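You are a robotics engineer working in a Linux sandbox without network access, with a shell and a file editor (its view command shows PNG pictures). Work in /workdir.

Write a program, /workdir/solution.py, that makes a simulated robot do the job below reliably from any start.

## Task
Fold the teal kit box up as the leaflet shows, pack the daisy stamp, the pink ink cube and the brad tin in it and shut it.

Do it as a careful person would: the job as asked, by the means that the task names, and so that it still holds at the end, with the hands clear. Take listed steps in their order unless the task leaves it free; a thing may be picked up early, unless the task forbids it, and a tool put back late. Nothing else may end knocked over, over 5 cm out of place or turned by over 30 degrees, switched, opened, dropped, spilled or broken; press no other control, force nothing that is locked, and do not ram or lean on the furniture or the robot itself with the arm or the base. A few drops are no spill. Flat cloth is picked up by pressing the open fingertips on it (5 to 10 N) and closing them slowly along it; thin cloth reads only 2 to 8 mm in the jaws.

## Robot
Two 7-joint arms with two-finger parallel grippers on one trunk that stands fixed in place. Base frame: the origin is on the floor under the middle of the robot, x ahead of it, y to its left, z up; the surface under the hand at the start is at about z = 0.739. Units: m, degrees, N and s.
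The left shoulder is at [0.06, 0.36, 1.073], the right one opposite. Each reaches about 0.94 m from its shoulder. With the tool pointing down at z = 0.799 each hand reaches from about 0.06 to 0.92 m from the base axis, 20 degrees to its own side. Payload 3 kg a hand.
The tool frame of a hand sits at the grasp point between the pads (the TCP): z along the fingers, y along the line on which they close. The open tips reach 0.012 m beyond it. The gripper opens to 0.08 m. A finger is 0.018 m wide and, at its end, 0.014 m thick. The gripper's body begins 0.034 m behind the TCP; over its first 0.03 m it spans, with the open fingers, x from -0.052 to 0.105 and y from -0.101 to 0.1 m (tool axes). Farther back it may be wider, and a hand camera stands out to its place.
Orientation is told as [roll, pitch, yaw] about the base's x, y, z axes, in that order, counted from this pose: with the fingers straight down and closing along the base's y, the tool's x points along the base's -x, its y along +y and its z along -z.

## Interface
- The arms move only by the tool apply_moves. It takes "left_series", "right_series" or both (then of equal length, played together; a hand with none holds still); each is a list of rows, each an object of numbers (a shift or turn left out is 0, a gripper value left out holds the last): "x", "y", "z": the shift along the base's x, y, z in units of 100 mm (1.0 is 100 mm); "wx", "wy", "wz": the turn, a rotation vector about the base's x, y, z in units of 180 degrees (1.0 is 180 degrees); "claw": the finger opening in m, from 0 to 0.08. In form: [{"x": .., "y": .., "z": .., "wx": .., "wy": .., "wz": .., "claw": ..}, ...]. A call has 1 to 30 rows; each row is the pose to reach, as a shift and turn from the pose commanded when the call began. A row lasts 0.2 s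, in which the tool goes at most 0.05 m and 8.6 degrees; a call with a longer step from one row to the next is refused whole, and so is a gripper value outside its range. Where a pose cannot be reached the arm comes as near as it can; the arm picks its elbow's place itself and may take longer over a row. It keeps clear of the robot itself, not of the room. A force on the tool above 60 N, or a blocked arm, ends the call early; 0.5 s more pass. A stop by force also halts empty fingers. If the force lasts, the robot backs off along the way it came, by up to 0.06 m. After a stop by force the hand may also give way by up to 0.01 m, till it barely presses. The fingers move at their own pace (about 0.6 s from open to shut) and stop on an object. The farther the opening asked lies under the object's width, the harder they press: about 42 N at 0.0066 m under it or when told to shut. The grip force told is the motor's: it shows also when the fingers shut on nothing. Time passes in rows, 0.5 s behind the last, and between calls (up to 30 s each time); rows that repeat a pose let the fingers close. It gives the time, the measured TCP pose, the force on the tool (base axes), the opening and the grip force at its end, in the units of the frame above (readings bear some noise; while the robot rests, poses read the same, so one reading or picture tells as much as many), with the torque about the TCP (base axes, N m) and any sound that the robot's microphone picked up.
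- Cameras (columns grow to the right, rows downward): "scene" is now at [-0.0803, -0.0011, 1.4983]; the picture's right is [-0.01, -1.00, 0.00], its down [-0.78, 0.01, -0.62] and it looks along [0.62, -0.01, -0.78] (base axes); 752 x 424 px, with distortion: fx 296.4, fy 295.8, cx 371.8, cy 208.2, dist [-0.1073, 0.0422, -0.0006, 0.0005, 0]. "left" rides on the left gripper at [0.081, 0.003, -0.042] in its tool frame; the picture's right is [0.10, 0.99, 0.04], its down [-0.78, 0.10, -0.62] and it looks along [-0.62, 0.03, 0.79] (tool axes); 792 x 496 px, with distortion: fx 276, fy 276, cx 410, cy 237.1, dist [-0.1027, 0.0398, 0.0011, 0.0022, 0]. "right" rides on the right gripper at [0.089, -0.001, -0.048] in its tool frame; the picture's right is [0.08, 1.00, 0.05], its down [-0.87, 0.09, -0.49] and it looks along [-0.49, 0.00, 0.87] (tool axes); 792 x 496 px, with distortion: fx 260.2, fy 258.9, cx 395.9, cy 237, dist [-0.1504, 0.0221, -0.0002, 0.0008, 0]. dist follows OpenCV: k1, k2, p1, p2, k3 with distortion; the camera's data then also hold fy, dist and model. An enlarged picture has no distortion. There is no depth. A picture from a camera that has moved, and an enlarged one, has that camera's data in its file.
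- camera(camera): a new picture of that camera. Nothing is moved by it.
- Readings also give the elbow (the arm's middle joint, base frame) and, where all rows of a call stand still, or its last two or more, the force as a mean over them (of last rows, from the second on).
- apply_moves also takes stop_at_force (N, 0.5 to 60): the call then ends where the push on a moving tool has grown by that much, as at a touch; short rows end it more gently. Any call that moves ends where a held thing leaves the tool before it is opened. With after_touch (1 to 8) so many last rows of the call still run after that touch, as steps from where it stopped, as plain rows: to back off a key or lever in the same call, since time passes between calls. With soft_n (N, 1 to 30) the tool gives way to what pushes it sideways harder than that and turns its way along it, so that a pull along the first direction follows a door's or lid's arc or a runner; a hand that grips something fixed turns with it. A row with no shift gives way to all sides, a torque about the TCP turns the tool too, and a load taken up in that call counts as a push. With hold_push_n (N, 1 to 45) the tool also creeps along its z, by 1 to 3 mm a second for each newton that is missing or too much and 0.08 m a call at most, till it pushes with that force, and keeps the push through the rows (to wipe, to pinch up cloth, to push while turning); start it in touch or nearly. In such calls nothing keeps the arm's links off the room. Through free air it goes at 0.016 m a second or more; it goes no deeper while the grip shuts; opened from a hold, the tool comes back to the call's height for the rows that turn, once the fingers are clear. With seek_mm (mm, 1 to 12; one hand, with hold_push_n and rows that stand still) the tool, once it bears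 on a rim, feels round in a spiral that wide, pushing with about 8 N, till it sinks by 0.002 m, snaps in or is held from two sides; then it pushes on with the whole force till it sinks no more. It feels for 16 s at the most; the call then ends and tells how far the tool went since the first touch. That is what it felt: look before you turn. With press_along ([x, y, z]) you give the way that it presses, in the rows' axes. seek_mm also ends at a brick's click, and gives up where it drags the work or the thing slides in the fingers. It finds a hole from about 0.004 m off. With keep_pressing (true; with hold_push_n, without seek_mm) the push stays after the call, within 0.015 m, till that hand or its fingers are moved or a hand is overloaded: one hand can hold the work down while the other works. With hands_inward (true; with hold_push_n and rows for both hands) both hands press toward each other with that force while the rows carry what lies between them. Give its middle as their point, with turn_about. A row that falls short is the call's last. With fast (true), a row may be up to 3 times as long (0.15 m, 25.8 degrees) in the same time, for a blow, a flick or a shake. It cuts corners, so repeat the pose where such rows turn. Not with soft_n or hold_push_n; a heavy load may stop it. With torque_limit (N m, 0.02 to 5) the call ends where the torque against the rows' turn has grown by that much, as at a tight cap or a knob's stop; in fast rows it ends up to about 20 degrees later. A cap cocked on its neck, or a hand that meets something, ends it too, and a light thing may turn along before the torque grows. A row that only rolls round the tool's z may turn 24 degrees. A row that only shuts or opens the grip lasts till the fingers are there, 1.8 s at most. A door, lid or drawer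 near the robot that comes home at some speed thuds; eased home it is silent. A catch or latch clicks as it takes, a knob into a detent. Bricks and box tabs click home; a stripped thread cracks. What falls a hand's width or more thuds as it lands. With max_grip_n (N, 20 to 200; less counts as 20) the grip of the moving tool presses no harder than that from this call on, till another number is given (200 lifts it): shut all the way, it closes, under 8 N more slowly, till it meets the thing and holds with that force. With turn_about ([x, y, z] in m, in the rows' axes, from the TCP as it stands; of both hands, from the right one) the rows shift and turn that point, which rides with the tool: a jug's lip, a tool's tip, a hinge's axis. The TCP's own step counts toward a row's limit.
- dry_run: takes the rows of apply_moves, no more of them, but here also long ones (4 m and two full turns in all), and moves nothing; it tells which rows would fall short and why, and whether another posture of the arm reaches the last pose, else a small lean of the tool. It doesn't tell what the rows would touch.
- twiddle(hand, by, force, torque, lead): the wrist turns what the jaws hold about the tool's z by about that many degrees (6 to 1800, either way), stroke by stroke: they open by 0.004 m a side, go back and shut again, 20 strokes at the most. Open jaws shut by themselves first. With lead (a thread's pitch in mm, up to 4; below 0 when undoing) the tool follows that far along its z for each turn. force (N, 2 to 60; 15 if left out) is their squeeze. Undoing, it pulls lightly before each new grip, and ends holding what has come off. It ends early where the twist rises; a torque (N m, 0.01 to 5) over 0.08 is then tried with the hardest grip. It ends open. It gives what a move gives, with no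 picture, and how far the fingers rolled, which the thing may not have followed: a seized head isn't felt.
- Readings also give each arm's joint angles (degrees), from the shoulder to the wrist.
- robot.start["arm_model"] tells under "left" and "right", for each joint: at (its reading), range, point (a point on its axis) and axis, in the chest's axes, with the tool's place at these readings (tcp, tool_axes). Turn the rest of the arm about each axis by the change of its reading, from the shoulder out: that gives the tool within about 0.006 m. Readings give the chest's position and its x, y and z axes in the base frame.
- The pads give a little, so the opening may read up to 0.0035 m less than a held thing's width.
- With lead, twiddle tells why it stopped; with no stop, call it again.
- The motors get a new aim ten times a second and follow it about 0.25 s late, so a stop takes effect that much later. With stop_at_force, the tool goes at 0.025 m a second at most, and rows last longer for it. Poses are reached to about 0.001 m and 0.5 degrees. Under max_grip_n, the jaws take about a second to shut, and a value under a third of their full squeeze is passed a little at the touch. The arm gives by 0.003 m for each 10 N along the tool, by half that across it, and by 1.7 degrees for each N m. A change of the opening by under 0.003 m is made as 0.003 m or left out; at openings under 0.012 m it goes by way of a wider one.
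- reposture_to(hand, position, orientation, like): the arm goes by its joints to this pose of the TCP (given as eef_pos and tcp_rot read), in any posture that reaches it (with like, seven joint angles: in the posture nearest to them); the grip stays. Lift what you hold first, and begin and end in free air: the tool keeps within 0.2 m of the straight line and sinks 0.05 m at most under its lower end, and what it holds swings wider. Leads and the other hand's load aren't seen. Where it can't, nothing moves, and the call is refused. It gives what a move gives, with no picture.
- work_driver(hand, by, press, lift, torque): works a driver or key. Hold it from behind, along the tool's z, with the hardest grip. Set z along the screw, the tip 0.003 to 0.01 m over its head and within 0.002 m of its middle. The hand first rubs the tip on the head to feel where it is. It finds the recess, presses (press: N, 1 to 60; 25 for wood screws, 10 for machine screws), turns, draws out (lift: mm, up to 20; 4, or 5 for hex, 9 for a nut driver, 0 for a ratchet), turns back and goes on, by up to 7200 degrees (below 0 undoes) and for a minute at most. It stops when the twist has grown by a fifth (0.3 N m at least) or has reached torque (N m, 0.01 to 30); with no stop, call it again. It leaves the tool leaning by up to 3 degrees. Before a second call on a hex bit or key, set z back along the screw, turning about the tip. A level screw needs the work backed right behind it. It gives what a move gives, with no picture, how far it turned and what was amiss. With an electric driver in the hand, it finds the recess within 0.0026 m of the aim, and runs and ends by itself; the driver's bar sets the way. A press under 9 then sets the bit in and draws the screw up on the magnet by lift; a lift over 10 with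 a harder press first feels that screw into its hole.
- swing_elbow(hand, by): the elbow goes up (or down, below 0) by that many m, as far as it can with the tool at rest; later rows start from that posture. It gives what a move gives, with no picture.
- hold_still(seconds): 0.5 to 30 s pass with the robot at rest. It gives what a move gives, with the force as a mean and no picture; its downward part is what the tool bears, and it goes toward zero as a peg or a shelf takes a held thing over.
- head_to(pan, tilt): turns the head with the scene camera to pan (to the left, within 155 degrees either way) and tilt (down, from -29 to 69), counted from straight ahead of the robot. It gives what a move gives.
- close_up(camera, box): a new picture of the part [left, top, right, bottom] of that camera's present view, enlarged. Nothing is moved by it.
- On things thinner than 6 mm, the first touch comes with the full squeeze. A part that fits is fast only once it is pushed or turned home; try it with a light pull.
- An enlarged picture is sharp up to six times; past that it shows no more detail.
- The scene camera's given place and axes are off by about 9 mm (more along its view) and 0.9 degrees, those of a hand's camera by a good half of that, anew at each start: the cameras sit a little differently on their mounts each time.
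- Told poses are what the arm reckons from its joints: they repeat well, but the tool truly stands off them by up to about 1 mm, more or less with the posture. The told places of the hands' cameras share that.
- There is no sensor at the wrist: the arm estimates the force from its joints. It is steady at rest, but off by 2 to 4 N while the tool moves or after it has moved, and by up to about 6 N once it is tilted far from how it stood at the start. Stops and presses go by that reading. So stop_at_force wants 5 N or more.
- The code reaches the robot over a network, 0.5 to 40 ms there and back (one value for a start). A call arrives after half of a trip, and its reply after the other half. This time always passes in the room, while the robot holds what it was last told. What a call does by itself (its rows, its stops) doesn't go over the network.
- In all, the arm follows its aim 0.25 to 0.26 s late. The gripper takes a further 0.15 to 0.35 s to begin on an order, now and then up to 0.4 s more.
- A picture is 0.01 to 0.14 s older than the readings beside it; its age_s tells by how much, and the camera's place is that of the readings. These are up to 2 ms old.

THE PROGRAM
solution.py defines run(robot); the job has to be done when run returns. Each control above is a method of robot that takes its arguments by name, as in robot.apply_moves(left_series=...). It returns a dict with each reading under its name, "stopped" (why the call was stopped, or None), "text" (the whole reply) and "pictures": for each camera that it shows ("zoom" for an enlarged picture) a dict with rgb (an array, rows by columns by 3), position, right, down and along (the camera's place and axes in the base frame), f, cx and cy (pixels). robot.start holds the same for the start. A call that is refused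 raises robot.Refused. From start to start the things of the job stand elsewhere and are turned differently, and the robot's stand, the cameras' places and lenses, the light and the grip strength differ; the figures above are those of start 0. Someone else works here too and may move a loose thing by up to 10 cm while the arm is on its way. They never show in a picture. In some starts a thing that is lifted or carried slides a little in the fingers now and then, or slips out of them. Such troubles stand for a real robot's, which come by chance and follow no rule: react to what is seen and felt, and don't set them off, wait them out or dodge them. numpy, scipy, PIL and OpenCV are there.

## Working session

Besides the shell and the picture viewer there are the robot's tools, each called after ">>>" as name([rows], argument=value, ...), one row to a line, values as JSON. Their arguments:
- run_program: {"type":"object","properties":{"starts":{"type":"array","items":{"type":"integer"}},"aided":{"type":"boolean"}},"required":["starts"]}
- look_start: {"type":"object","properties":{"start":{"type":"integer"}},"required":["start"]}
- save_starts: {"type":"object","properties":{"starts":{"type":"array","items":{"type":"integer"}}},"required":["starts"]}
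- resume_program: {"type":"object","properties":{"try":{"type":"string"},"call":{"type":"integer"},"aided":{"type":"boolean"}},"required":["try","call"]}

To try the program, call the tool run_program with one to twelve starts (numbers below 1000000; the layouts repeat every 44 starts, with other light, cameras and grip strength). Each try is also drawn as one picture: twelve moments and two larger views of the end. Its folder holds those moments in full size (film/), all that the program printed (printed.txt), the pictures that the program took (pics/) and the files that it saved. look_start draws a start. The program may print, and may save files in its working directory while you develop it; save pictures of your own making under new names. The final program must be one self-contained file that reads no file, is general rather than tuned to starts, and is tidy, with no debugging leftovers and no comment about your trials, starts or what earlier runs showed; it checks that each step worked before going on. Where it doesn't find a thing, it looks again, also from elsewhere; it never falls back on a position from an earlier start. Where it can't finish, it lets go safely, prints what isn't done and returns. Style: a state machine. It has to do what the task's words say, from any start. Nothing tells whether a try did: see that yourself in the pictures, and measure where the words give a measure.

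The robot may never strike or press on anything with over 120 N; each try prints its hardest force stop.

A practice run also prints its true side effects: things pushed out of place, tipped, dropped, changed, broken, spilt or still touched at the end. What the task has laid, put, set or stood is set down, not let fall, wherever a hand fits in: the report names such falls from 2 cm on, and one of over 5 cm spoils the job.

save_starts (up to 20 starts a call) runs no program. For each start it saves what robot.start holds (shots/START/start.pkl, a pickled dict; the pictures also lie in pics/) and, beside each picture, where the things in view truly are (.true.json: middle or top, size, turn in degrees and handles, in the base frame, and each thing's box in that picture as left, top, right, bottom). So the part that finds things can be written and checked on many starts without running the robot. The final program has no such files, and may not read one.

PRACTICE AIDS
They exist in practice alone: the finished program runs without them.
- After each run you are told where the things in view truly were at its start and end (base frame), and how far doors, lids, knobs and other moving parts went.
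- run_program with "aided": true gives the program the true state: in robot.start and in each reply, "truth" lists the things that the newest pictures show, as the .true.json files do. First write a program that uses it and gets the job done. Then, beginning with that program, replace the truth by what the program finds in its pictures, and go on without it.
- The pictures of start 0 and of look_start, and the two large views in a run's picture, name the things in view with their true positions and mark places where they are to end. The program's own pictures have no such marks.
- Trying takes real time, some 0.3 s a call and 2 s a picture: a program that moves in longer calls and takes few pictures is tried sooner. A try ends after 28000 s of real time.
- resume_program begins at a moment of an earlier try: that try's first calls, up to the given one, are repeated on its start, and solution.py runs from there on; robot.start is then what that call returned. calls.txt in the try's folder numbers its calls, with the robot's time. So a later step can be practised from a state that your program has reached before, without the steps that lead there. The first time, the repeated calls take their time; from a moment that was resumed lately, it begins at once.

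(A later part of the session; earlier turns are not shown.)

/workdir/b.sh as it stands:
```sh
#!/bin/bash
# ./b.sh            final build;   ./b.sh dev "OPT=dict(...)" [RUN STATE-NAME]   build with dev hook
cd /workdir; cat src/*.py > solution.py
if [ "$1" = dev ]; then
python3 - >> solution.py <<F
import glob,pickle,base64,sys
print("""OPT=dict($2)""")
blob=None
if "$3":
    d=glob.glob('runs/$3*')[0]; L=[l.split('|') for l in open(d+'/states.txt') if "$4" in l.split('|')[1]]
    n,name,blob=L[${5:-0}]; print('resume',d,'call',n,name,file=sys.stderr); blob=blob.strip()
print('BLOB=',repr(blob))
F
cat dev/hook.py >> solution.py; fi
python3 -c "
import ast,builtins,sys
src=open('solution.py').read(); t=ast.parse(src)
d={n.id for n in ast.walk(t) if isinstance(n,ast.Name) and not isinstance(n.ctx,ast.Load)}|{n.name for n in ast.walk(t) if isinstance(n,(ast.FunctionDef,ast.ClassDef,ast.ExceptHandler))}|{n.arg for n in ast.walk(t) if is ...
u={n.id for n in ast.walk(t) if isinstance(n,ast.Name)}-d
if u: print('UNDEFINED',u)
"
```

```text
truly, parts that move: teal kit box back wall turns from 90 (shut) to 0 (open) degrees: -0 at the start, -0 to -0 on the way, -0 at the end; teal kit box right back ear turns from 90 (shut) to 0 (open) degrees: 0 at the start, -2.6 to 0 on the way, -1.2 at the end; teal kit box lid turns from 90 (shut) to 0 (open) degrees: 0 at the start, 0 to 0 on the way, 0 at the end; teal kit box right lid wing turns from 90 (shut) to 0 (open) degrees: 0 at the start, 0 to 0 on the way, 0 at the end; teal kit box left back ear turns from 90 (shut) to 0 (open) degrees: 0 at the start, -3.1 to 0 on the way, -1.2 at the end; teal kit box right side turns from 90 (shut) to 0 (open) degrees: 0 at the start, 0 to 135.7 on the way, 80 at the end; teal kit box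 left lid wing turns from 90 (shut) to 0 (open) degrees: 0 at the start, 0 to 0 on the way, 0 at the end; teal kit box left side turns from 90 (shut) to 0 (open) degrees: -0 at the start, -0 to 136 on the way, 80.1 at the end

start 335512: the program ran to its end; ended at 219 s after 130 calls; force stops 0; side effects: none; picture: runs/079_start335512/film.png
truly, at the start (base frame, m): teal kit box middle [0.464, -0.176, 0.746], turned -70.0 degrees; daisy stamp middle [0.54, 0.079, 0.76], turned 107.0 degrees; teal kit box inside top [0.465, -0.175, 0.748], turned -70.0 degrees; pink ink cube middle [0.484, 0.022, 0.76], turned -5.0 degrees; brad tin middle [0.384, 0.046, 0.76], turned 76.0 degrees; teal kit box right side middle [0.502, -0.28, 0.746], turned to -0.0 degrees (shut 90.0, open 0.0); teal kit box right front ear middle [0.411, -0.314, 0.746], turned to -0.0 degrees (shut 90.0, open 0.0); teal kit box front wall middle [0.373, -0.209, 0.746], turned to -0.0 degrees (shut 90.0, open 0.0); teal kit box wall top middle [0.347, -0.219, 0.746], turned to -0.0 degrees (shut 90.0, open 0.0); teal kit box right back ear middle [0.592, -0.246, 0.746], turned to 0.0 degrees (shut 90.0, open 0.0); teal kit box inner wall middle [0.321, -0.228, 0.746], turned to -0.0 degrees (shut 90.0, open 0.0); teal kit box back wall middle [0.554, -0.142, 0.746], turned to -0.0 degrees (shut 90.0, open 0.0); kit goods board middle [0.479, 0.048, 0.748], turned -82.0 degrees; teal kit box left side middle [0.425, -0.071, 0.746], turned to 0.0 degrees (shut 90.0, open 0.0); teal kit box left lid wing middle [0.607, -0.015, 0.746], turned to 0.0 degrees (shut 90.0, open 0.0); teal kit box left front ear middle [0.334, -0.105, 0.746], turned to -0.0 degrees (shut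 90.0, open 0.0)
truly, at the end (base frame, m): teal kit box middle [0.505, -0.21, 0.746], turned -80.0 degrees; daisy stamp middle [0.54, 0.079, 0.76], turned 107.0 degrees; teal kit box inside top [0.507, -0.21, 0.748], turned -80.0 degrees; pink ink cube middle [0.484, 0.022, 0.76], turned -5.0 degrees; brad tin middle [0.384, 0.046, 0.76], turned 76.0 degrees; kit goods board middle [0.479, 0.048, 0.748], turned -82.0 degrees; teal kit box right side middle [0.521, -0.299, 0.771], turned to 80.7 degrees (shut 90.0, open 0.0); teal kit box right back ear middle [0.615, -0.282, 0.77], turned to -1.0 degrees (shut 90.0, open 0.0); teal kit box right front ear middle [0.425, -0.317, 0.771], turned to -0.9 degrees (shut 90.0, open 0.0); teal kit box left back ear middle [0.583, -0.103, 0.77], turned to -1.1 degrees (shut 90.0, open 0.0); teal kit box left lid wing middle [0.674, -0.077, 0.746], turned to 0.0 degrees (shut 90.0, open 0.0); teal kit box left side middle [0.488, -0.121, 0.771], turned to 80.2 degrees (shut 90.0, open 0.0); teal kit box right lid wing middle [0.71, -0.274, 0.746], turned to 0.0 degrees (shut 90.0, open 0.0); teal kit box left front ear middle [0.393, -0.138, 0.77], turned to -1.1 degrees (shut 90.0, open 0.0); teal kit box back wall middle [0.6, -0.192, 0.746], turned to -0.0 degrees (shut 90.0, open 0.0); teal kit box front wall middle [0.41, -0.227, 0.746], turned to 0.0 degrees (shut 90.0, open 0.0)
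truly, parts that move: teal kit box right side turns from 90 (shut) to 0 (open) degrees: -0 at the start, -0 to 136.9 on the way, 80.7 at the end; teal kit box right front ear turns from 90 (shut) to 0 (open) degrees: -0 at the start, -4.9 to -0 on the way, -0.9 at the end; teal kit box front wall turns from 90 (shut) to 0 (open) degrees: -0 at the start, -0 to -0 on the way, 0 at the end; teal kit box wall top turns from 90 (shut) to 0 (open) degrees: -0 at the start, -0 to -0 on the way, -0 at the end; teal kit box right back ear turns from 90 (shut) to 0 (open) degrees: 0 at the start, -4.9 to 0 on the way, -1 at the end; teal kit box inner wall turns from 90 (shut) to 0 (open) degrees: -0 at the start, -0 to -0 on the way, -0 at the end; teal kit box back wall turns from 90 (shut) to 0 (open) degrees: -0 at the start, -0 to -0 on the way, -0 at the end; teal kit box left side turns from 90 (shut) to 0 (open) degrees: 0 at the start, 0 to 136.1 on the way, 80.2 at the end

start 522530: the program ran to its end; ended at 215 s after 128 calls; force stops 0; side effects: none; picture: runs/079_start522530/film.png
truly, at the start (base frame, m): teal kit box middle [0.496, -0.241, 0.75], turned -79.0 degrees; daisy stamp middle [0.504, 0.04, 0.764], turned 59.0 degrees; teal kit box inside top [0.497, -0.24, 0.751], turned -79.0 degrees; pink ink cube middle [0.574, 0.072, 0.764], turned -11.0 degrees; brad tin middle [0.636, 0.017, 0.764], turned 130.0 degrees; teal kit box right side middle [0.517, -0.35, 0.75], turned to 0.0 degrees (shut 90.0, open 0.0); teal kit box right back ear middle [0.611, -0.331, 0.75], turned to 0.0 degrees (shut 90.0, open 0.0); teal kit box back wall middle [0.59, -0.222, 0.75], turned to -0.0 degrees (shut 90.0, open 0.0); teal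 kit box right front ear middle [0.422, -0.369, 0.75], turned to -0.0 degrees (shut 90.0, open 0.0); teal kit box front wall middle [0.401, -0.26, 0.75], turned to -0.0 degrees (shut 90.0, open 0.0); teal kit box wall top middle [0.374, -0.265, 0.75], turned to -0.0 degrees (shut 90.0, open 0.0); teal kit box inner wall middle [0.347, -0.27, 0.75], turned to 0.0 degrees (shut 90.0, open 0.0); kit goods board middle [0.581, 0.044, 0.751], turned 82.0 degrees; teal kit box left side middle [0.474, -0.132, 0.75], turned to 0.0 degrees (shut 90.0, open 0.0); teal kit box right lid wing middle [0.702, -0.302, 0.75], turned to 0.0 degrees (shut 90.0, open 0.0); teal kit box lid middle [0.679, -0.204, 0.75], turned to 0.0 degrees (shut 90.0, open 0.0)
truly, at the end (base frame, m): teal kit box middle [0.508, -0.201, 0.75], turned -80.0 degrees; daisy stamp middle [0.504, 0.04, 0.764], turned 59.0 degrees; teal kit box inside top [0.509, -0.2, 0.752], turned -80.0 degrees; pink ink cube middle [0.574, 0.072, 0.764], turned -11.0 degrees; brad tin middle [0.636, 0.017, 0.764], turned 130.0 degrees; kit goods board middle [0.581, 0.044, 0.751], turned 82.0 degrees; teal kit box right side middle [0.524, -0.29, 0.774], turned to 80.7 degrees (shut 90.0, open 0.0); teal kit box right back ear middle [0.618, -0.273, 0.774], turned to -1.0 degrees (shut 90.0, open 0.0); teal kit box right front ear middle [0.428, -0.308, 0.774], turned to -1.0 degrees (shut 90.0, open 0.0); teal kit box left back ear middle [0.585, -0.094, 0.774], turned to -1.3 degrees (shut 90.0, open 0.0); teal kit box left lid wing middle [0.677, -0.068, 0.75], turned to 0.0 degrees (shut 90.0, open 0.0); teal kit box left side middle [0.491, -0.111, 0.774], turned to 79.7 degrees (shut 90.0, open 0.0); teal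 kit box right lid wing middle [0.713, -0.265, 0.75], turned to 0.0 degrees (shut 90.0, open 0.0); teal kit box left front ear middle [0.395, -0.128, 0.774], turned to -1.3 degrees (shut 90.0, open 0.0); teal kit box back wall middle [0.602, -0.183, 0.75], turned to 0.0 degrees (shut 90.0, open 0.0); teal kit box front wall middle [0.413, -0.218, 0.75], turned to 0.0 degrees (shut 90.0, open 0.0)
truly, parts that move: teal kit box right side turns from 90 (shut) to 0 (open) degrees: 0 at the start, 0 to 136.8 on the way, 80.7 at the end; teal kit box right back ear turns from 90 (shut) to 0 (open) degrees: 0 at the start, -4.7 to 0 on the way, -1 at the end; teal kit box back wall turns from 90 (shut) to 0 (open) degrees: -0 at the start, -0 to -0 on the way, 0 at the end; teal kit box right front ear turns from 90 (shut) to 0 (open) degrees: -0 at the start, -4.7 to -0 on the way, -1 at the end; teal kit box front wall turns from 90 (shut) to 0 (open) degrees: -0 at the start, -0 to -0 on the way, 0 at the end; teal kit box wall top turns from 90 (shut) to 0 (open) degrees: -0 at the start, -0 to -0 on the way, -0 at the end; teal kit box inner wall turns from 90 (shut) to 0 (open) degrees: 0 at the start, 0 to 0 on the way, -0 at the end; teal kit box left side turns from 90 (shut) to 0 (open) degrees: 0 at the start, 0 to 135.2 on the way, 79.7 at the end

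start 602401: the program ran to its end; ended at 228 s after 135 calls; force stops 0; side effects: none; picture: runs/079_start602401/film.png
truly, at the start (base frame, m): teal kit box middle [0.428, -0.019, 0.732], turned -102.0 degrees; daisy stamp middle [0.324, 0.237, 0.746], turned 71.0 degrees; teal kit box inside top [0.43, -0.019, 0.734], turned -102.0 degrees; pink ink cube middle [0.397, 0.221, 0.746], turned 31.0 degrees; brad tin middle [0.479, 0.178, 0.746], turned 108.0 degrees; teal kit box back wall middle [0.522, -0.039, 0.732], turned to -0.0 degrees (shut 90.0, open 0.0); teal kit box right back ear middle [0.498, -0.147, 0.732], turned to 0.0 degrees (shut 90.0, open 0.0); teal kit box right side middle [0.405, -0.127, 0.732], turned to 0.0 degrees (shut 90.0, open 0.0); teal kit box lid middle [0.611, -0.058, 0.732], turned to 0.0 degrees (shut 90.0, open 0.0); teal kit box left back ear middle [0.545, 0.07, 0.732], turned to 0.0 degrees (shut 90.0, open 0.0); teal kit box right lid wing middle [0.593, -0.157, 0.732], turned to 0.0 degrees (shut 90.0, open 0.0); teal kit box left side middle [0.452, 0.09, 0.732], turned to -0.0 degrees (shut 90.0, open 0.0); teal kit box front wall middle [0.334, 0.002, 0.732], turned to -0.0 degrees (shut 90.0, open 0.0); teal kit box right front ear middle [0.31, -0.106, 0.732], turned to -0.0 degrees (shut 90.0, open 0.0); teal kit box left lid wing middle [0.636, 0.039, 0.732], turned to 0.0 degrees (shut 90.0, open 0.0); teal kit box wall top middle [0.307, 0.008, 0.732], turned to -0.0 degrees (shut 90.0, open 0.0)
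truly, at the end (base frame, m): teal kit box middle [0.476, -0.09, 0.732], turned -90.0 degrees; daisy stamp middle [0.324, 0.237, 0.746], turned 71.0 degrees; teal kit box inside top [0.478, -0.09, 0.734], turned -90.0 degrees; pink ink cube middle [0.397, 0.221, 0.746], turned 31.0 degrees; brad tin middle [0.479, 0.178, 0.746], turned 108.0 degrees; kit goods board middle [0.398, 0.201, 0.734], turned 68.0 degrees; teal kit box left back ear middle [0.572, 0.001, 0.756], turned to -1.2 degrees (shut 90.0, open 0.0); teal kit box right back ear middle [0.572, -0.182, 0.756], turned to -1.0 degrees (shut 90.0, open 0.0); teal kit box left side middle [0.477, 0.0, 0.757], turned to 80.2 degrees (shut 90.0, open 0.0); teal kit box right side middle [0.476, -0.181, 0.757], turned to 80.7 degrees (shut 90.0, open 0.0); teal kit box left front ear middle [0.379, 0.001, 0.756], turned to -1.1 degrees (shut 90.0, open 0.0); teal kit box left lid wing middle [0.667, 0.01, 0.732], turned to 0.0 degrees (shut 90.0, open 0.0); teal kit box right lid wing middle [0.666, -0.191, 0.732], turned to 0.0 degrees (shut 90.0, open 0.0); teal kit box right front ear middle [0.379, -0.181, 0.756], turned to -1.0 degrees (shut 90.0, open 0.0); teal kit box back wall middle [0.573, -0.091, 0.732], turned to -0.0 degrees (shut 90.0, open 0.0); teal kit box lid middle [0.664, -0.091, 0.732], turned to -0.0 degrees (shut 90.0, open 0.0)
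truly, parts that move: teal kit box back wall turns from 90 (shut) to 0 (open) degrees: -0 at the start, -0 to -0 on the way, -0 at the end; teal kit box right back ear turns from 90 (shut) to 0 (open) degrees: 0 at the start, -4.7 to 0 on the way, -1 at the end; teal kit box right side turns from 90 (shut) to 0 (open) degrees: 0 at the start, 0 to 136.8 on the way, 80.7 at the end; teal kit box lid turns from 90 (shut) to 0 (open) degrees: 0 at the start, 0 to 0 on the way, -0 at the end; teal kit box left back ear turns from 90 (shut) to 0 (open) degrees: 0 at the start, -3.2 to 0 on the way, -1.2 at the end; teal kit box right lid wing turns from 90 (shut) to 0 (open) degrees: 0 at the start, 0 to 0 on the way, 0 at the end; teal kit box left side turns from 90 (shut) to 0 (open) degrees: -0 at the start, -0 to 136.1 on the way, 80.2 at the end; teal kit box front wall turns from 90 (shut) to 0 (open) degrees: -0 at the start, -0 to -0 on the way, 0 at the end

start 643246: the program ran to its end; ended at 259 s after 152 calls; force stops 0; side effects: none; picture: runs/079_start643246/film.png
truly, at the start (base frame, m): teal kit box middle [0.599, -0.232, 0.741], turned -157.0 degrees; daisy stamp middle [0.556, 0.094, 0.755], turned 85.0 degrees; teal kit box inside top [0.6, -0.233, 0.743], turned -157.0 degrees; pink ink cube middle [0.606, 0.124, 0.755], turned -67.0 degrees; brad tin middle [0.658, 0.226, 0.754], turned 117.0 degrees; teal kit box back wall middle [0.636, -0.321, 0.741], turned to -0.0 degrees (shut 90.0, open 0.0); teal kit box right back ear middle [0.533, -0.363, 0.741], turned to 0.0 degrees (shut 90.0, open 0.0); teal kit box lid middle [0.671, -0.405, 0.741], turned to 0.0 degrees (shut 90.0, open 0.0); teal kit box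 right side middle [0.496, -0.275, 0.741], turned to 0.0 degrees (shut 90.0, open 0.0); teal kit box left back ear middle [0.738, -0.277, 0.741], turned to 0.0 degrees (shut 90.0, open 0.0); kit goods board middle [0.601, 0.146, 0.742], turned 134.0 degrees; teal kit box left side middle [0.702, -0.189, 0.741], turned to -0.0 degrees (shut 90.0, open 0.0); teal kit box right lid wing middle [0.58, -0.446, 0.741], turned to 0.0 degrees (shut 90.0, open 0.0); teal kit box left lid wing middle [0.765, -0.369, 0.741], turned to 0.0 degrees (shut 90.0, open 0.0); teal kit box front wall middle [0.562, -0.143, 0.741], turned to -0.0 degrees (shut 90.0, open 0.0); teal kit box right front ear middle [0.459, -0.185, 0.741], turned to -0.0 degrees (shut 90.0, open 0.0)
truly, at the end (base frame, m): teal kit box middle [0.509, -0.152, 0.741], turned -81.0 degrees; daisy stamp middle [0.556, 0.094, 0.755], turned 85.0 degrees; teal kit box inside top [0.51, -0.151, 0.743], turned -81.0 degrees; pink ink cube middle [0.606, 0.124, 0.755], turned -67.0 degrees; brad tin middle [0.658, 0.226, 0.754], turned 117.0 degrees; kit goods board middle [0.601, 0.146, 0.742], turned 134.0 degrees; teal kit box right side middle [0.523, -0.241, 0.765], turned to 80.3 degrees (shut 90.0, open 0.0); teal kit box right back ear middle [0.617, -0.227, 0.765], turned to -1.1 degrees (shut 90.0, open 0.0); teal kit box right front ear middle [0.427, -0.257, 0.765], turned to -1.1 degrees (shut 90.0, open 0.0); teal kit box left back ear middle [0.589, -0.046, 0.765], turned to -1.3 degrees (shut 90.0, open 0.0); teal kit box left side middle [0.494, -0.062, 0.765], turned to 79.7 degrees (shut 90.0, open 0.0); teal kit box left lid wing middle [0.681, -0.023, 0.741], turned to 0.0 degrees (shut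 90.0, open 0.0); teal kit box right lid wing middle [0.712, -0.221, 0.741], turned to 0.0 degrees (shut 90.0, open 0.0); teal kit box left front ear middle [0.398, -0.076, 0.765], turned to -1.3 degrees (shut 90.0, open 0.0); teal kit box back wall middle [0.604, -0.137, 0.741], turned to -0.0 degrees (shut 90.0, open 0.0); teal kit box front wall middle [0.414, -0.167, 0.741], turned to 0.0 degrees (shut 90.0, open 0.0)
truly, parts that move: teal kit box back wall turns from 90 (shut) to 0 (open) degrees: -0 at the start, -0 to -0 on the way, -0 at the end; teal kit box right back ear turns from 90 (shut) to 0 (open) degrees: 0 at the start, -3.5 to 0 on the way, -1.1 at the end; teal kit box lid turns from 90 (shut) to 0 (open) degrees: 0 at the start, 0 to 0 on the way, -0 at the end; teal kit box right side turns from 90 (shut) to 0 (open) degrees: 0 at the start, 0 to 136.2 on the way, 80.3 at the end; teal kit box left back ear turns from 90 (shut) to 0 (open) degrees: 0 at the start, -1.8 to 0 on the way, -1.3 at the end; teal kit box left side turns from 90 (shut) to 0 (open) degrees: -0 at the start, -0 to 135.2 on the way, 79.7 at the end; teal kit box right lid wing turns from 90 (shut) to 0 (open) degrees: 0 at the start, 0 to 0 on the way, 0 at the end; teal kit box left lid wing turns from 90 (shut) to 0 (open) degrees: 0 at the start, 0 to 0 on the way, 0 at the end

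start 799185: the program ran to its end; ended at 263 s after 150 calls; force stops 0; side effects: none; picture: runs/079_start799185/film.png
truly, at the start (base frame, m): teal kit box middle [0.458, -0.205, 0.748], turned -173.0 degrees; daisy stamp middle [0.615, 0.137, 0.763], turned 74.0 degrees; teal kit box inside top [0.458, -0.207, 0.75], turned -173.0 degrees; pink ink cube middle [0.579, 0.069, 0.763], turned -53.0 degrees; brad tin middle [0.599, -0.017, 0.762], turned -140.0 degrees; teal kit box back wall middle [0.47, -0.3, 0.748], turned to -0.0 degrees (shut 90.0, open 0.0); teal kit box right back ear middle [0.36, -0.314, 0.748], turned to 0.0 degrees (shut 90.0, open 0.0); teal kit box lid middle [0.481, -0.391, 0.748], turned to 0.0 degrees (shut 90.0, open 0.0); teal kit box right lid wing middle [0.382, -0.406, 0.748], turned to 0.0 degrees (shut 90.0, open 0.0); teal kit box right side middle [0.347, -0.219, 0.748], turned to 0.0 degrees (shut 90.0, open 0.0); kit goods board middle [0.598, 0.072, 0.75], turned -4.0 degrees; teal kit box left back ear middle [0.58, -0.286, 0.748], turned to 0.0 degrees (shut 90.0, open 0.0); teal kit box left lid wing middle [0.581, -0.381, 0.748], turned to 0.0 degrees (shut 90.0, open 0.0); teal kit box lid flap middle [0.492, -0.476, 0.748], turned to 0.0 degrees (shut 90.0, open 0.0); teal kit box left side middle [0.568, -0.191, 0.748], turned to -0.0 degrees (shut 90.0, open 0.0); teal kit box front wall middle [0.445, -0.109, 0.748], turned to -0.0 degrees (shut 90.0, open 0.0)
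truly, at the end (base frame, m): teal kit box middle [0.461, -0.228, 0.749], turned -82.0 degrees; daisy stamp middle [0.615, 0.137, 0.763], turned 74.0 degrees; teal kit box inside top [0.463, -0.227, 0.75], turned -82.0 degrees; pink ink cube middle [0.579, 0.069, 0.763], turned -53.0 degrees; brad tin middle [0.599, -0.017, 0.762], turned -140.0 degrees; kit goods board middle [0.598, 0.072, 0.75], turned -4.0 degrees; teal kit box right side middle [0.474, -0.317, 0.773], turned to 80.6 degrees (shut 90.0, open 0.0); teal kit box right back ear middle [0.569, -0.304, 0.773], turned to -1.1 degrees (shut 90.0, open 0.0); teal kit box right front ear middle [0.378, -0.332, 0.773], turned to -1.1 degrees (shut 90.0, open 0.0); teal kit box left back ear middle [0.542, -0.123, 0.772], turned to -1.2 degrees (shut 90.0, open 0.0); teal kit box left side middle [0.448, -0.138, 0.773], turned to 79.9 degrees (shut 90.0, open 0.0); teal kit box left lid wing middle [0.634, -0.1, 0.749], turned to 0.1 degrees (shut 90.0, open 0.0); teal kit box right lid wing middle [0.664, -0.299, 0.749], turned to 0.1 degrees (shut 90.0, open 0.0); teal kit box left front ear middle [0.351, -0.152, 0.773], turned to -1.2 degrees (shut 90.0, open 0.0); teal kit box back wall middle [0.556, -0.213, 0.749], turned to -0.0 degrees (shut 90.0, open 0.0); teal kit box front wall middle [0.366, -0.242, 0.749], turned to 0.0 degrees (shut 90.0, open 0.0)
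truly, parts that move: teal kit box back wall turns from 90 (shut) to 0 (open) degrees: -0 at the start, -0 to -0 on the way, -0 at the end; teal kit box right back ear turns from 90 (shut) to 0 (open) degrees: 0 at the start, -4.4 to 0 on the way, -1.1 at the end; teal kit box lid turns from 90 (shut) to 0 (open) degrees: 0 at the start, 0 to 0 on the way, -0 at the end; teal kit box right lid wing turns from 90 (shut) to 0 (open) degrees: 0 at the start, 0 to 0.1 on the way, 0.1 at the end; teal kit box right side turns from 90 (shut) to 0 (open) degrees: 0 at the start, 0 to 136.7 on the way, 80.6 at the end; teal kit box left back ear turns from 90 (shut) to 0 (open) degrees: 0 at the start, -2.6 to 0 on the way, -1.2 at the end; teal kit box left lid wing turns from 90 (shut) to 0 (open) degrees: 0 at the start, 0 to 0.1 on the way, 0.1 at the end; teal kit box lid flap turns from 90 (shut) to 0 (open) degrees: 0 at the start, 0 to 0 on the way, 0 at the end

start 227645: the program ran to its end; ended at 313 s after 175 calls; force stops 0; side effects: none; picture: runs/079_start227645/film.png
truly, at the start (base frame, m): teal kit box middle [0.53, -0.273, 0.736], turned 128.0 degrees; daisy stamp middle [0.5, 0.05, 0.751], turned 2.0 degrees; teal kit box inside top [0.528, -0.274, 0.738], turned 128.0 degrees; pink ink cube middle [0.602, 0.011, 0.75], turned 9.0 degrees; brad tin middle [0.659, 0.021, 0.75], turned -147.0 degrees; kit goods board middle [0.588, 0.023, 0.738], turned 83.0 degrees; teal kit box left back ear middle [0.522, -0.419, 0.736], turned to 0.0 degrees (shut 90.0, open 0.0); teal kit box back wall middle [0.453, -0.332, 0.736], turned to -0.0 degrees (shut 90.0, open 0.0); teal kit box left lid wing middle [0.44, -0.469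, 0.736], turned to 0.0 degrees (shut 90.0, open 0.0); teal kit box lid middle [0.381, -0.387, 0.736], turned to 0.0 degrees (shut 90.0, open 0.0); teal kit box left side middle [0.598, -0.361, 0.736], turned to -0.0 degrees (shut 90.0, open 0.0); teal kit box lid flap middle [0.313, -0.44, 0.736], turned to 0.0 degrees (shut 90.0, open 0.0); teal kit box right back ear middle [0.386, -0.243, 0.736], turned to 0.0 degrees (shut 90.0, open 0.0); teal kit box right lid wing middle [0.318, -0.309, 0.736], turned to 0.0 degrees (shut 90.0, open 0.0); teal kit box right front ear middle [0.539, -0.126, 0.736], turned to -0.0 degrees (shut 90.0, open 0.0); teal kit box right side middle [0.462, -0.185, 0.736], turned to 0.0 degrees (shut 90.0, open 0.0)
truly, at the end (base frame, m): teal kit box middle [0.447, -0.197, 0.736], turned -87.0 degrees; daisy stamp middle [0.5, 0.05, 0.751], turned 2.0 degrees; teal kit box inside top [0.449, -0.197, 0.738], turned -87.0 degrees; pink ink cube middle [0.602, 0.011, 0.75], turned 9.0 degrees; brad tin middle [0.659, 0.021, 0.75], turned -147.0 degrees; kit goods board middle [0.588, 0.023, 0.738], turned 83.0 degrees; teal kit box right side middle [0.452, -0.288, 0.761], turned to 80.8 degrees (shut 90.0, open 0.0); teal kit box right back ear middle [0.548, -0.282, 0.76], turned to -1.0 degrees (shut 90.0, open 0.0); teal kit box left back ear middle [0.537, -0.1, 0.76], turned to -1.2 degrees (shut 90.0, open 0.0); teal kit box left side middle [0.441, -0.107, 0.761], turned to 80.0 degrees (shut 90.0, open 0.0); teal kit box right front ear middle [0.355, -0.294, 0.76], turned to -1.0 degrees (shut 90.0, open 0.0); teal kit box left lid wing middle [0.631, -0.085, 0.736], turned to 0.1 degrees (shut 90.0, open 0.0); teal kit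 box right lid wing middle [0.643, -0.286, 0.736], turned to 0.1 degrees (shut 90.0, open 0.0); teal kit box left front ear middle [0.344, -0.112, 0.76], turned to -1.2 degrees (shut 90.0, open 0.0); teal kit box back wall middle [0.543, -0.191, 0.736], turned to -0.0 degrees (shut 90.0, open 0.0); teal kit box front wall middle [0.351, -0.203, 0.736], turned to 0.0 degrees (shut 90.0, open 0.0)
truly, parts that move: teal kit box left back ear turns from 90 (shut) to 0 (open) degrees: 0 at the start, -2.6 to 0.1 on the way, -1.2 at the end; teal kit box back wall turns from 90 (shut) to 0 (open) degrees: -0 at the start, -0 to -0 on the way, -0 at the end; teal kit box left lid wing turns from 90 (shut) to 0 (open) degrees: 0 at the start, 0 to 0.1 on the way, 0.1 at the end; teal kit box lid turns from 90 (shut) to 0 (open) degrees: 0 at the start, 0 to 0 on the way, -0 at the end; teal kit box left side turns from 90 (shut) to 0 (open) degrees: -0 at the start, -0 to 135.7 on the way, 80 at the end; teal kit box lid flap turns from 90 (shut) to 0 (open) degrees: 0 at the start, 0 to 0 on the way, 0 at the end; teal kit box right back ear turns from 90 (shut) to 0 (open) degrees: 0 at the start, -5.1 to 0 on the way, -1 at the end; teal kit box right lid wing turns from 90 (shut) to 0 (open) degrees: 0 at the start, 0 to 0.1 on the way, 0.1 at the end

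start 284909: the program ran to its end; ended at 312 s after 175 calls; force stops 0; side effects: none; picture: runs/079_start284909/film.png
truly, at the start (base frame, m): teal kit box middle [0.539, -0.224, 0.734], turned 132.0 degrees; daisy stamp middle [0.525, 0.204, 0.748], turned 70.0 degrees; teal kit box inside top [0.538, -0.225, 0.735], turned 132.0 degrees; pink ink cube middle [0.559, 0.135, 0.749], turned 106.0 degrees; brad tin middle [0.55, 0.072, 0.748], turned -51.0 degrees; teal kit box back wall middle [0.467, -0.288, 0.734], turned to -0.0 degrees (shut 90.0, open 0.0); teal kit box right side middle [0.465, -0.141, 0.734], turned to 0.0 degrees (shut 90.0, open 0.0); teal kit box right back ear middle [0.394, -0.205, 0.734], turned to 0.0 degrees (shut 90.0, open 0.0); teal kit box front wall middle [0.611, -0.16, 0.734], turned to -0.0 degrees (shut 90.0, open 0.0); teal kit box left side middle [0.613, -0.307, 0.734], turned to -0.0 degrees (shut 90.0, open 0.0); teal kit box left back ear middle [0.542, -0.37, 0.734], turned to 0.0 degrees (shut 90.0, open 0.0); teal kit box right front ear middle [0.538, -0.076, 0.734], turned to -0.0 degrees (shut 90.0, open 0.0); teal kit box wall top middle [0.632, -0.141, 0.734], turned to -0.0 degrees (shut 90.0, open 0.0); kit goods board middle [0.545, 0.131, 0.735], turned 4.0 degrees; teal kit box lid middle [0.4, -0.349, 0.734], turned to 0.0 degrees (shut 90.0, open 0.0); teal kit box right lid wing middle [0.33, -0.276, 0.734], turned to 0.0 degrees (shut 90.0, open 0.0)
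truly, at the end (base frame, m): teal kit box middle [0.447, -0.152, 0.734], turned -96.0 degrees; daisy stamp middle [0.525, 0.204, 0.748], turned 70.0 degrees; teal kit box inside top [0.449, -0.152, 0.736], turned -96.0 degrees; pink ink cube middle [0.559, 0.135, 0.749], turned 106.0 degrees; brad tin middle [0.55, 0.072, 0.748], turned -51.0 degrees; kit goods board middle [0.545, 0.131, 0.735], turned 4.0 degrees; teal kit box left side middle [0.456, -0.062, 0.758], turned to 79.7 degrees (shut 90.0, open 0.0); teal kit box left back ear middle [0.551, -0.07, 0.758], turned to -1.3 degrees (shut 90.0, open 0.0); teal kit box right back ear middle [0.533, -0.252, 0.758], turned to -1.0 degrees (shut 90.0, open 0.0); teal kit box left front ear middle [0.359, -0.052, 0.758], turned to -1.3 degrees (shut 90.0, open 0.0); teal kit box right side middle [0.438, -0.242, 0.758], turned to 80.6 degrees (shut 90.0, open 0.0); teal kit box right lid wing middle [0.627, -0.27, 0.734], turned to 0.1 degrees (shut 90.0, open 0.0); teal kit box left lid wing middle [0.646, -0.07, 0.734], turned to 0.1 degrees (shut 90.0, open 0.0); teal kit box right front ear middle [0.341, -0.233, 0.758], turned to -1.0 degrees (shut 90.0, open 0.0); teal kit box back wall middle [0.543, -0.161, 0.734], turned to 0.0 degrees (shut 90.0, open 0.0); teal kit box front wall middle [0.351, -0.143, 0.734], turned to 0.0 degrees (shut 90.0, open 0.0)
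truly, parts that move: teal kit box back wall turns from 90 (shut) to 0 (open) degrees: -0 at the start, -0 to -0 on the way, 0 at the end; teal kit box right side turns from 90 (shut) to 0 (open) degrees: 0 at the start, 0 to 136.7 on the way, 80.6 at the end; teal kit box right back ear turns from 90 (shut) to 0 (open) degrees: 0 at the start, -4.5 to 0 on the way, -1 at the end; teal kit box front wall turns from 90 (shut) to 0 (open) degrees: -0 at the start, -0 to -0 on the way, 0 at the end; teal kit box left side turns from 90 (shut) to 0 (open) degrees: -0 at the start, -0 to 135.3 on the way, 79.7 at the end; teal kit box left back ear turns from 90 (shut) to 0 (open) degrees: 0 at the start, -1.9 to 0.1 on the way, -1.3 at the end; teal kit box right front ear turns from 90 (shut) to 0 (open) degrees: -0 at the start, -4.5 to -0 on the way, -1 at the end; teal kit box wall top turns from 90 (shut) to 0 (open) degrees: -0 at the start, -0 to -0 on the way, -0 at the end

start 251076: the program ran to its end; ended at 222 s after 130 calls; force stops 0; side effects: none; picture: runs/079_start251076/film.png
truly, at the start (base frame, m): teal kit box middle [0.464, -0.176, 0.746], turned -70.0 degrees; daisy stamp middle [0.54, 0.079, 0.76], turned 107.0 degrees; teal kit box inside top [0.465, -0.175, 0.748], turned -70.0 degrees; pink ink cube middle [0.484, 0.022, 0.76], turned -5.0 degrees; brad tin middle [0.384, 0.046, 0.76], turned 76.0 degrees; teal kit box right back ear middle [0.592, -0.246, 0.746], turned to 0.0 degrees (shut 90.0, open 0.0); teal kit box right side middle [0.502, -0.28, 0.746], turned to -0.0 degrees (shut 90.0, open 0.0); teal kit box back wall middle [0.554, -0.142, 0.746], turned to -0.0 degrees (shut 90.0, open 0.0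); teal kit box right lid wing middle [0.677, -0.204, 0.746], turned to 0.0 degrees (shut 90.0, open 0.0); teal kit box right front ear middle [0.411, -0.314, 0.746], turned to -0.0 degrees (shut 90.0, open 0.0); kit goods board middle [0.479, 0.048, 0.748], turned -82.0 degrees; teal kit box lid middle [0.639, -0.11, 0.746], turned to -0.0 degrees (shut 90.0, open 0.0); teal kit box front wall middle [0.373, -0.209, 0.746], turned to -0.0 degrees (shut 90.0, open 0.0); teal kit box wall top middle [0.347, -0.219, 0.746], turned to -0.0 degrees (shut 90.0, open 0.0); teal kit box left lid wing middle [0.607, -0.015, 0.746], turned to 0.0 degrees (shut 90.0, open 0.0); teal kit box left back ear middle [0.515, -0.038, 0.746], turned to 0.0 degrees (shut 90.0, open 0.0)
truly, at the end (base frame, m): teal kit box middle [0.507, -0.212, 0.746], turned -79.0 degrees; daisy stamp middle [0.54, 0.079, 0.76], turned 107.0 degrees; teal kit box inside top [0.508, -0.211, 0.748], turned -79.0 degrees; pink ink cube middle [0.484, 0.022, 0.76], turned -5.0 degrees; brad tin middle [0.384, 0.046, 0.76], turned 76.0 degrees; kit goods board middle [0.479, 0.048, 0.748], turned -82.0 degrees; teal kit box right side middle [0.524, -0.3, 0.771], turned to 81.3 degrees (shut 90.0, open 0.0); teal kit box right front ear middle [0.428, -0.319, 0.771], turned to -1.0 degrees (shut 90.0, open 0.0); teal kit box right back ear middle [0.618, -0.283, 0.771], turned to -1.0 degrees (shut 90.0, open 0.0); teal kit box left back ear middle [0.584, -0.104, 0.77], turned to -1.3 degrees (shut 90.0, open 0.0); teal kit box left lid wing middle [0.675, -0.077, 0.746], turned to 0.0 degrees (shut 90.0, open 0.0); teal kit box left side middle [0.49, -0.122, 0.771], turned to 79.5 degrees (shut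 90.0, open 0.0); teal kit box right lid wing middle [0.713, -0.275, 0.746], turned to 0.0 degrees (shut 90.0, open 0.0); teal kit box left front ear middle [0.394, -0.14, 0.77], turned to -1.3 degrees (shut 90.0, open 0.0); teal kit box front wall middle [0.412, -0.23, 0.746], turned to 0.0 degrees (shut 90.0, open 0.0); teal kit box back wall middle [0.601, -0.194, 0.746], turned to -0.0 degrees (shut 90.0, open 0.0)
truly, parts that move: teal kit box right back ear turns from 90 (shut) to 0 (open) degrees: 0 at the start, -6.9 to 0 on the way, -1 at the end; teal kit box right side turns from 90 (shut) to 0 (open) degrees: -0 at the start, -0 to 137.9 on the way, 81.3 at the end; teal kit box back wall turns from 90 (shut) to 0 (open) degrees: -0 at the start, -0 to -0 on the way, -0 at the end; teal kit box right lid wing turns from 90 (shut) to 0 (open) degrees: 0 at the start, 0 to 0 on the way, 0 at the end; teal kit box right front ear turns from 90 (shut) to 0 (open) degrees: -0 at the start, -6.9 to -0 on the way, -1 at the end; teal kit box lid turns from 90 (shut) to 0 (open) degrees: -0 at the start, -0 to -0 on the way, -0 at the end; teal kit box front wall turns from 90 (shut) to 0 (open) degrees: -0 at the start, -0 to -0 on the way, 0 at the end; teal kit box wall top turns from 90 (shut) to 0 (open) degrees: -0 at the start, -0 to -0 on the way, -0 at the end

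start 541533: the program ran to its end; ended at 219 s after 130 calls; force stops 0; side effects: none; picture: runs/079_start541533/film.png
truly, at the start (base frame, m): teal kit box middle [0.447, -0.078, 0.746], turned -58.0 degrees; daisy stamp middle [0.388, 0.201, 0.761], turned -45.0 degrees; teal kit box inside top [0.448, -0.077, 0.748], turned -58.0 degrees; pink ink cube middle [0.456, 0.215, 0.761], turned -47.0 degrees; brad tin middle [0.527, 0.259, 0.761], turned 102.0 degrees; teal kit box right side middle [0.505, -0.172, 0.746], turned to -0.0 degrees (shut 90.0, open 0.0); teal kit box right back ear middle [0.586, -0.122, 0.746], turned to 0.0 degrees (shut 90.0, open 0.0); kit goods board middle [0.47, 0.232, 0.748], turned 124.0 degrees; teal kit box right front ear middle [0.422, -0.223, 0.746], turned to -0.0 degrees (shut 90.0, open 0.0); teal kit box back wall middle [0.529, -0.027, 0.746], turned to -0.0 degrees (shut 90.0, open 0.0); teal kit box front wall middle [0.365, -0.128, 0.746], turned to -0.0 degrees (shut 90.0, open 0.0); teal kit box right lid wing middle [0.661, -0.063, 0.746], turned to 0.0 degrees (shut 90.0, open 0.0); teal kit box wall top middle [0.341, -0.143, 0.746], turned to -0.0 degrees (shut 90.0, open 0.0); teal kit box lid middle [0.606, 0.021, 0.746], turned to 0.0 degrees (shut 90.0, open 0.0); teal kit box inner wall middle [0.318, -0.157, 0.746], turned to -0.0 degrees (shut 90.0, open 0.0); teal kit box left side middle [0.388, 0.017, 0.746], turned to -0.0 degrees (shut 90.0, open 0.0)
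truly, at the end (base frame, m): teal kit box middle [0.447, -0.064, 0.746], turned -97.0 degrees; daisy stamp middle [0.388, 0.201, 0.761], turned -45.0 degrees; teal kit box inside top [0.449, -0.064, 0.748], turned -97.0 degrees; pink ink cube middle [0.456, 0.215, 0.761], turned -47.0 degrees; brad tin middle [0.527, 0.259, 0.761], turned 102.0 degrees; kit goods board middle [0.47, 0.232, 0.748], turned 124.0 degrees; teal kit box left side middle [0.459, 0.026, 0.771], turned to 80.3 degrees (shut 90.0, open 0.0); teal kit box left back ear middle [0.554, 0.014, 0.77], turned to -1.1 degrees (shut 90.0, open 0.0); teal kit box left front ear middle [0.362, 0.039, 0.77], turned to -1.0 degrees (shut 90.0, open 0.0); teal kit box right back ear middle [0.531, -0.166, 0.77], turned to -1.0 degrees (shut 90.0, open 0.0); teal kit box right side middle [0.436, -0.154, 0.771], turned to 80.6 degrees (shut 90.0, open 0.0); teal kit box right lid wing middle [0.623, -0.188, 0.746], turned to 0.0 degrees (shut 90.0, open 0.0); teal kit box left lid wing middle [0.649, 0.012, 0.746], turned to 0.0 degrees (shut 90.0, open 0.0); teal kit box right front ear middle [0.339, -0.142, 0.771], turned to -1.0 degrees (shut 90.0, open 0.0); teal kit box back wall middle [0.543, -0.076, 0.746], turned to -0.0 degrees (shut 90.0, open 0.0); teal kit box front wall middle [0.352, -0.052, 0.746], turned to 0.0 degrees (shut 90.0, open 0.0)
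truly, parts that move: teal kit box right side turns from 90 (shut) to 0 (open) degrees: -0 at the start, -0 to 136.7 on the way, 80.6 at the end; teal kit box right back ear turns from 90 (shut) to 0 (open) degrees: 0 at the start, -4.4 to 0 on the way, -1 at the end; teal kit box right front ear turns from 90 (shut) to 0 (open) degrees: -0 at the start, -4.5 to -0 on the way, -1 at the end; teal kit box back wall turns from 90 (shut) to 0 (open) degrees: -0 at the start, -0 to -0 on the way, -0 at the end; teal kit box front wall turns from 90 (shut) to 0 (open) degrees: -0 at the start, -0 to -0 on the way, 0 at the end; teal kit box right lid wing turns from 90 (shut) to 0 (open) degrees: 0 at the start, 0 to 0 on the way, 0 at the end; teal kit box wall top turns from 90 (shut) to 0 (open) degrees: -0 at the start, -0 to -0 on the way, -0 at the end; teal kit box lid turns from 90 (shut) to 0 (open) degrees: 0 at the start, 0 to 0 on the way, -0 at the end
```

```bash
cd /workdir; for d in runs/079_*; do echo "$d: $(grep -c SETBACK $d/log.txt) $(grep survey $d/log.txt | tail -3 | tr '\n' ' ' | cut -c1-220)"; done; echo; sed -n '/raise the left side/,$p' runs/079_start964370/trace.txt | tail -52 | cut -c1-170
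```

```text
runs/079_start137298: 0 #68 survey (463,-121,-95) err(-0.1,0.4,0.2) #100 survey (463,-122,-95) err(-0.2,0.9,-0.6) LS=80/80 #132 survey (464,-121,-96) err(-0.3,1.1,-0.3) RS=79/80 
runs/079_start16: 0 #107 survey (461,-92,-97) err(-0.5,-0.2,-0.3) #139 survey (462,-93,-97) err(-0.6,-0.8,-0.4) LS=80/80 #171 survey (463,-93,-96) err(-0.6,-0.6,-0.5) RS=80/80 
runs/079_start227645: 0 #111 survey (446,-196,-86) err(-1.1,-0.6,0.3) #143 survey (447,-197,-86) err(-0.5,-0.0,-0.6) LS=81/80 #175 survey (448,-198,-86) err(-1.1,-0.4,-0.6) RS=80/81 
runs/079_start251076: 0 #66 survey (504,-209,-79) err(0.7,0.8,0.2) #98 survey (505,-211,-79) err(0.1,0.8,0.0) LS=78/80 #130 survey (506,-211,-79) err(1.2,0.9,0.1) RS=81/81 
runs/079_start284909: 0 #111 survey (446,-151,-95) err(1.7,-0.9,0.4) #143 survey (447,-152,-96) err(0.8,-1.0,0.7) LS=80/80 #175 survey (448,-151,-96) err(0.9,-1.2,-0.3) RS=80/81 
runs/079_start335512: 0 #66 survey (504,-209,-79) err(-0.8,-0.9,-0.0) #98 survey (506,-210,-79) err(-0.6,-0.7,0.1) LS=79/80 #130 survey (506,-210,-79) err(-0.6,-0.8,-0.7) RS=80/81 
runs/079_start522530: 0 #64 survey (506,-199,-80) err(-0.3,-1.3,0.5) #96 survey (508,-201,-80) err(-0.0,-0.8,0.6) LS=78/80 #128 survey (508,-201,-80) err(0.4,-0.5,-0.2) RS=80/81 
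runs/079_start541533: 0 #66 survey (447,-63,-97) err(0.6,-0.9,0.3) #98 survey (447,-64,-97) err(-0.3,-0.5,0.3) LS=79/80 #130 survey (448,-64,-97) err(0.1,-1.3,0.3) RS=80/81 
runs/079_start602401: 0 #71 survey (475,-89,-90) err(-0.4,-0.1,0.0) #103 survey (476,-91,-90) err(-0.6,-0.2,0.2) LS=80/80 #135 survey (477,-91,-90) err(-0.6,-0.8,0.1) RS=80/81 
runs/079_start643246: 0 #88 survey (507,-150,-81) err(-0.6,-1.2,-0.1) #120 survey (508,-152,-81) err(-1.0,-0.9,0.0) LS=78/80 #152 survey (510,-152,-81) err(-0.4,-0.5,-0.1) RS=80/80 
runs/079_start799185: 0 #86 survey (459,-226,-82) err(-0.3,-0.2,-0.3) #118 survey (461,-229,-82) err(-1.7,-0.7,-0.4) LS=79/80 #150 survey (462,-228,-82) err(-0.5,-0.8,-0.4) RS=80/81 
runs/079_start964370: 0 #108 survey (414,-345,-82) err(-0.6,-0.2,-0.4) #140 survey (415,-346,-82) err(-0.6,-0.0,-0.3) LS=79/80 #172 survey (415,-346,-82) err(-0.2,-0.4,-0.1) RS=80/80 

116 crease:1277  L(-157.9,0.0,12.4)F(-3,-1,8)g0 |    
117 crease:1278  L(-179.9,-0.3,87.0)F(-1,1,-0)g0 |    
118 crease:1279 repo R(75.8,-31.4,214.7)F(1,-1,2)g80 |    
119 crease:1279  R(22.1,-23.1,96.5)F(1,-1,2)g20 |    
120 crease:1279  R(21.9,-22.7,18.5)F(2,-1,5)g20 |    
121 crease:1279 P R(21.8,-22.4,17.5)F(1,-2,26)g19 |    
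122 crease:1281 hold L(-180.0,-0.6,87.4)F(-2,-0,1)g0 R(21.8,-22.4,17.5)F(1,-2,27)g19 |    
#123 glance  err(-0.6,-0.2,-0.4)
124 catch_:1238  L(-156.8,-0.5,16.7)F(-1,1,2)g0 |    
125 catch_:1239  L(-147.5,-0.1,12.8)F(-15,-2,8)g0 |    
126 crease:1284  L(-126.6,0.4,50.5)F(-11,-1,15)g0 | LS=58 box(0,0,0)  
127 crease:1285  L(-159.7,-0.4,28.5)F(0,1,1)g0 | LS=28   
128 crease:1286  L(-151.8,0.0,14.9)F(1,1,2)g0 |    
129 crease:1287  L(-71.7,-0.1,37.6)F(-7,-0,3)g0 | LS=136 LFE=-2 LBE=-2   
130 crease:1288 hold L(-71.4,-0.1,37.3)F(-6,0,3)g0 R(22.6,-21.8,17.1)F(4,-2,29)g19 |  box(0,1,0)  
131 crease:1289  L(-138.7,-0.7,82.7)F(1,2,1)g0 | LS=80   
132 survey:1066  L(-193.5,7.1,214.5)F(1,1,0)g0 R(76.9,-30.1,216.3)F(1,0,0)g20 |    
133 survey:1066 repo R(222.7,25.5,240.2)F(0,-1,2)g20 |    
134 survey:1066 repo L(-212.7,89.3,240.4)F(1,1,1)g0 |    
135 survey:1066  L(-213.2,89.3,239.7)F(-1,0,2)g80 R(222.3,25.3,240.0)F(-0,-2,2)g80 |    
136 survey:1066 hold |    
140 survey:1066  L(-320.9,106.1,239.9)F(-0,1,3)g80 R(330.8,9.1,239.6)F(-0,1,1)g80 |    
== raise the right side
141 crease:1275 repo R(211.8,-7.7,215.1)F(1,1,1)g80 |  box(-1,0,0)  
142 crease:1275  R(157.2,-0.5,86.9)F(-0,-1,2)g0 |    
143 crease:1276 hold R(157.7,-0.3,86.9)F(1,0,3)g0 |    
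#144 glance  err(-0.6,-0.0,-0.3)
145 crease:1277  R(157.3,0.2,43.5)F(2,-2,1)g0 |    
146 crease:1277  R(157.2,-0.4,14.3)F(0,-1,3)g0 |    
147 crease:1277  R(157.2,-0.5,15.5)F(1,-1,3)g0 |    
148 crease:1277  R(157.7,-0.3,12.3)F(0,-3,12)g0 |    
149 crease:1278  R(179.6,-0.5,87.3)F(-1,-0,1)g0 |    
150 crease:1279 repo L(-75.9,-15.6,214.7)F(1,1,0)g80 |    
151 crease:1279  L(-21.5,-23.1,96.9)F(1,-0,2)g20 |    
152 crease:1279  L(-21.5,-22.6,18.7)F(-1,-1,5)g20 |    
153 crease:1279 P L(-21.4,-22.3,17.6)F(-12,-4,28)g19 |    
154 crease:1281 hold L(-21.4,-22.3,17.6)F(-11,-4,28)g19 R(179.0,-0.3,87.8)F(0,1,-0)g0 |    
#155 glance  err(-0.6,-0.0,-0.3)
156 catch_:1238  R(155.5,-0.1,16.8)F(2,-1,2)g0 |    
157 catch_:1239  R(146.9,-0.5,13.3)F(15,-1,0)g0 |    
158 crease:1284  R(128.5,-0.3,49.2)F(13,-4,10)g0 | RS=54   
159 crease:1285  R(159.9,0.0,28.5)F(1,-0,-0)g0 | RS=26   
160 crease:1286  R(151.0,-0.1,15.3)F(2,1,2)g0 |  box(0,0,0)  
161 crease:1287  R(71.7,0.2,37.8)F(8,-0,4)g0 | RS=136 RFE=-2 RBE=-2   
162 crease:1288 hold L(-20.6,-22.1,17.4)F(-9,-3,27)g19 R(71.5,0.1,37.4)F(7,0,3)g0 | RFE=-4 RBE=-4   
163 crease:1289  R(137.6,0.2,82.1)F(2,1,3)g0 | RS=80 RFE=-1 RBE=-1   
164 survey:1066  L(-74.6,-13.9,209.7)F(-0,-1,1)g20 R(191.7,-7.6,214.9)F(0,-1,0)g0 |    
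165 survey:1066 repo L(-232.4,91.8,240.3)F(-0,1,3)g20 |    
166 survey:1066 repo R(203.8,28.7,239.8)F(1,0,2)g0 |    
167 survey:1066  L(-232.5,91.8,240.1)F(-0,1,3)g80 R(203.3,27.9,240.0)F(-0,-0,2)g80 |    
168 survey:1066 hold |    
172 survey:1066  L(-342.0,106.7,240.1)F(0,1,1)g80 R(312.2,12.1,239.6)F(1,1,1)g80 |    
```

```bash
cd /workdir; grep -n -B6 -A2 "at 272\|at 27[0-9]" runs/078_start964370/trace.txt | cut -c1-220; cat dev/fresh.py; cat dev/ends.py
```

```text
99-119 crease:1279  R(22.1,0.6,16.3)F(1,-2,9)g60 |    
100-120 crease:1279 P R(22.0,0.6,16.0)F(-0,-4,27)g60 |    
101-121 crease:1281 hold L(-179.9,-0.3,87.0)F(-1,1,1)g0 R(22.1,0.7,16.0)F(0,-4,28)g60 |    
102-#122 glance  err(-0.0,-0.4,-0.2)
103-123 catch_:1238  L(-156.7,-1.0,16.8)F(-0,4,4)g0 |    
104-124 catch_:1239  L(-147.2,-0.6,13.0)F(-17,-2,8)g0 |    
105:125 crease:1284  L(-145.8,0.1,12.7)F(-1,4,2)g0 |  box(9,1,1) stopped in row 2 (right hand): the force on the tool passed its limit at 272 N (the readings are fro 
106-126   L(-146.5,-0.3,62.5)F(1,2,1)g0 |    
107-127   R(26.8,0.5,64.9)F(3,-0,-0)g60 |    
import glob,re,random,sys
used={int(re.search(r'start(\d+)',d).group(1)) for d in glob.glob('/workdir/runs/*_start*')}
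out=[]
for L in map(int,sys.argv[1:]):
    while True:
        n=L+44*random.randrange(1000,22000)
        if n not in used: break
    out.append(n)
print(out)
import sys,glob,cv2,numpy as np
rows=[]
for d in sorted(glob.glob(f'/workdir/runs/{sys.argv[1]}*')):
    L=sorted(glob.glob(d+'/pics/*_left.png')); Z=sorted(glob.glob(d+'/pics/*zoom*.png'))
    ims=[cv2.imread(L[-3]),cv2.imread(Z[-1])]
    im=np.hstack([cv2.resize(ims[0],(300,188)),cv2.resize(ims[1],(220,188))]); cv2.putText(im,d.split('start')[-1],(3,14),0,.5,(0,255,255),1); rows.append(im)
while len(rows)%3: rows.append(0*rows[0])
cv2.imwrite('/tmp/ends.png',np.vstack([np.hstack(rows[i:i+3]) for i in range(0,len(rows),3)]))
```

```bash
cd /workdir; ./b.sh; rm -rf bak/src080; cp -r src bak/src080; cp solution.py bak/solution080.py; tail -2 solution.py; awk 'length>120' solution.py | wc -l; python3 dev/fresh.py 0 1 2 3 13 15 16 17 18 22 33 41; python3 -c "print(499925%44)"
```

```text
            state = "end" if state == "stand back" else "let go" if setbacks < MOST_SETBACKS else "stand back"
    print(f"Not done: {', '.join(undone)}." if undone else "The box is folded, packed and shut.")
0
[665500, 823549, 531962, 685875, 899857, 563919, 951120, 693325, 626314, 142802, 842677, 750285]
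41
```

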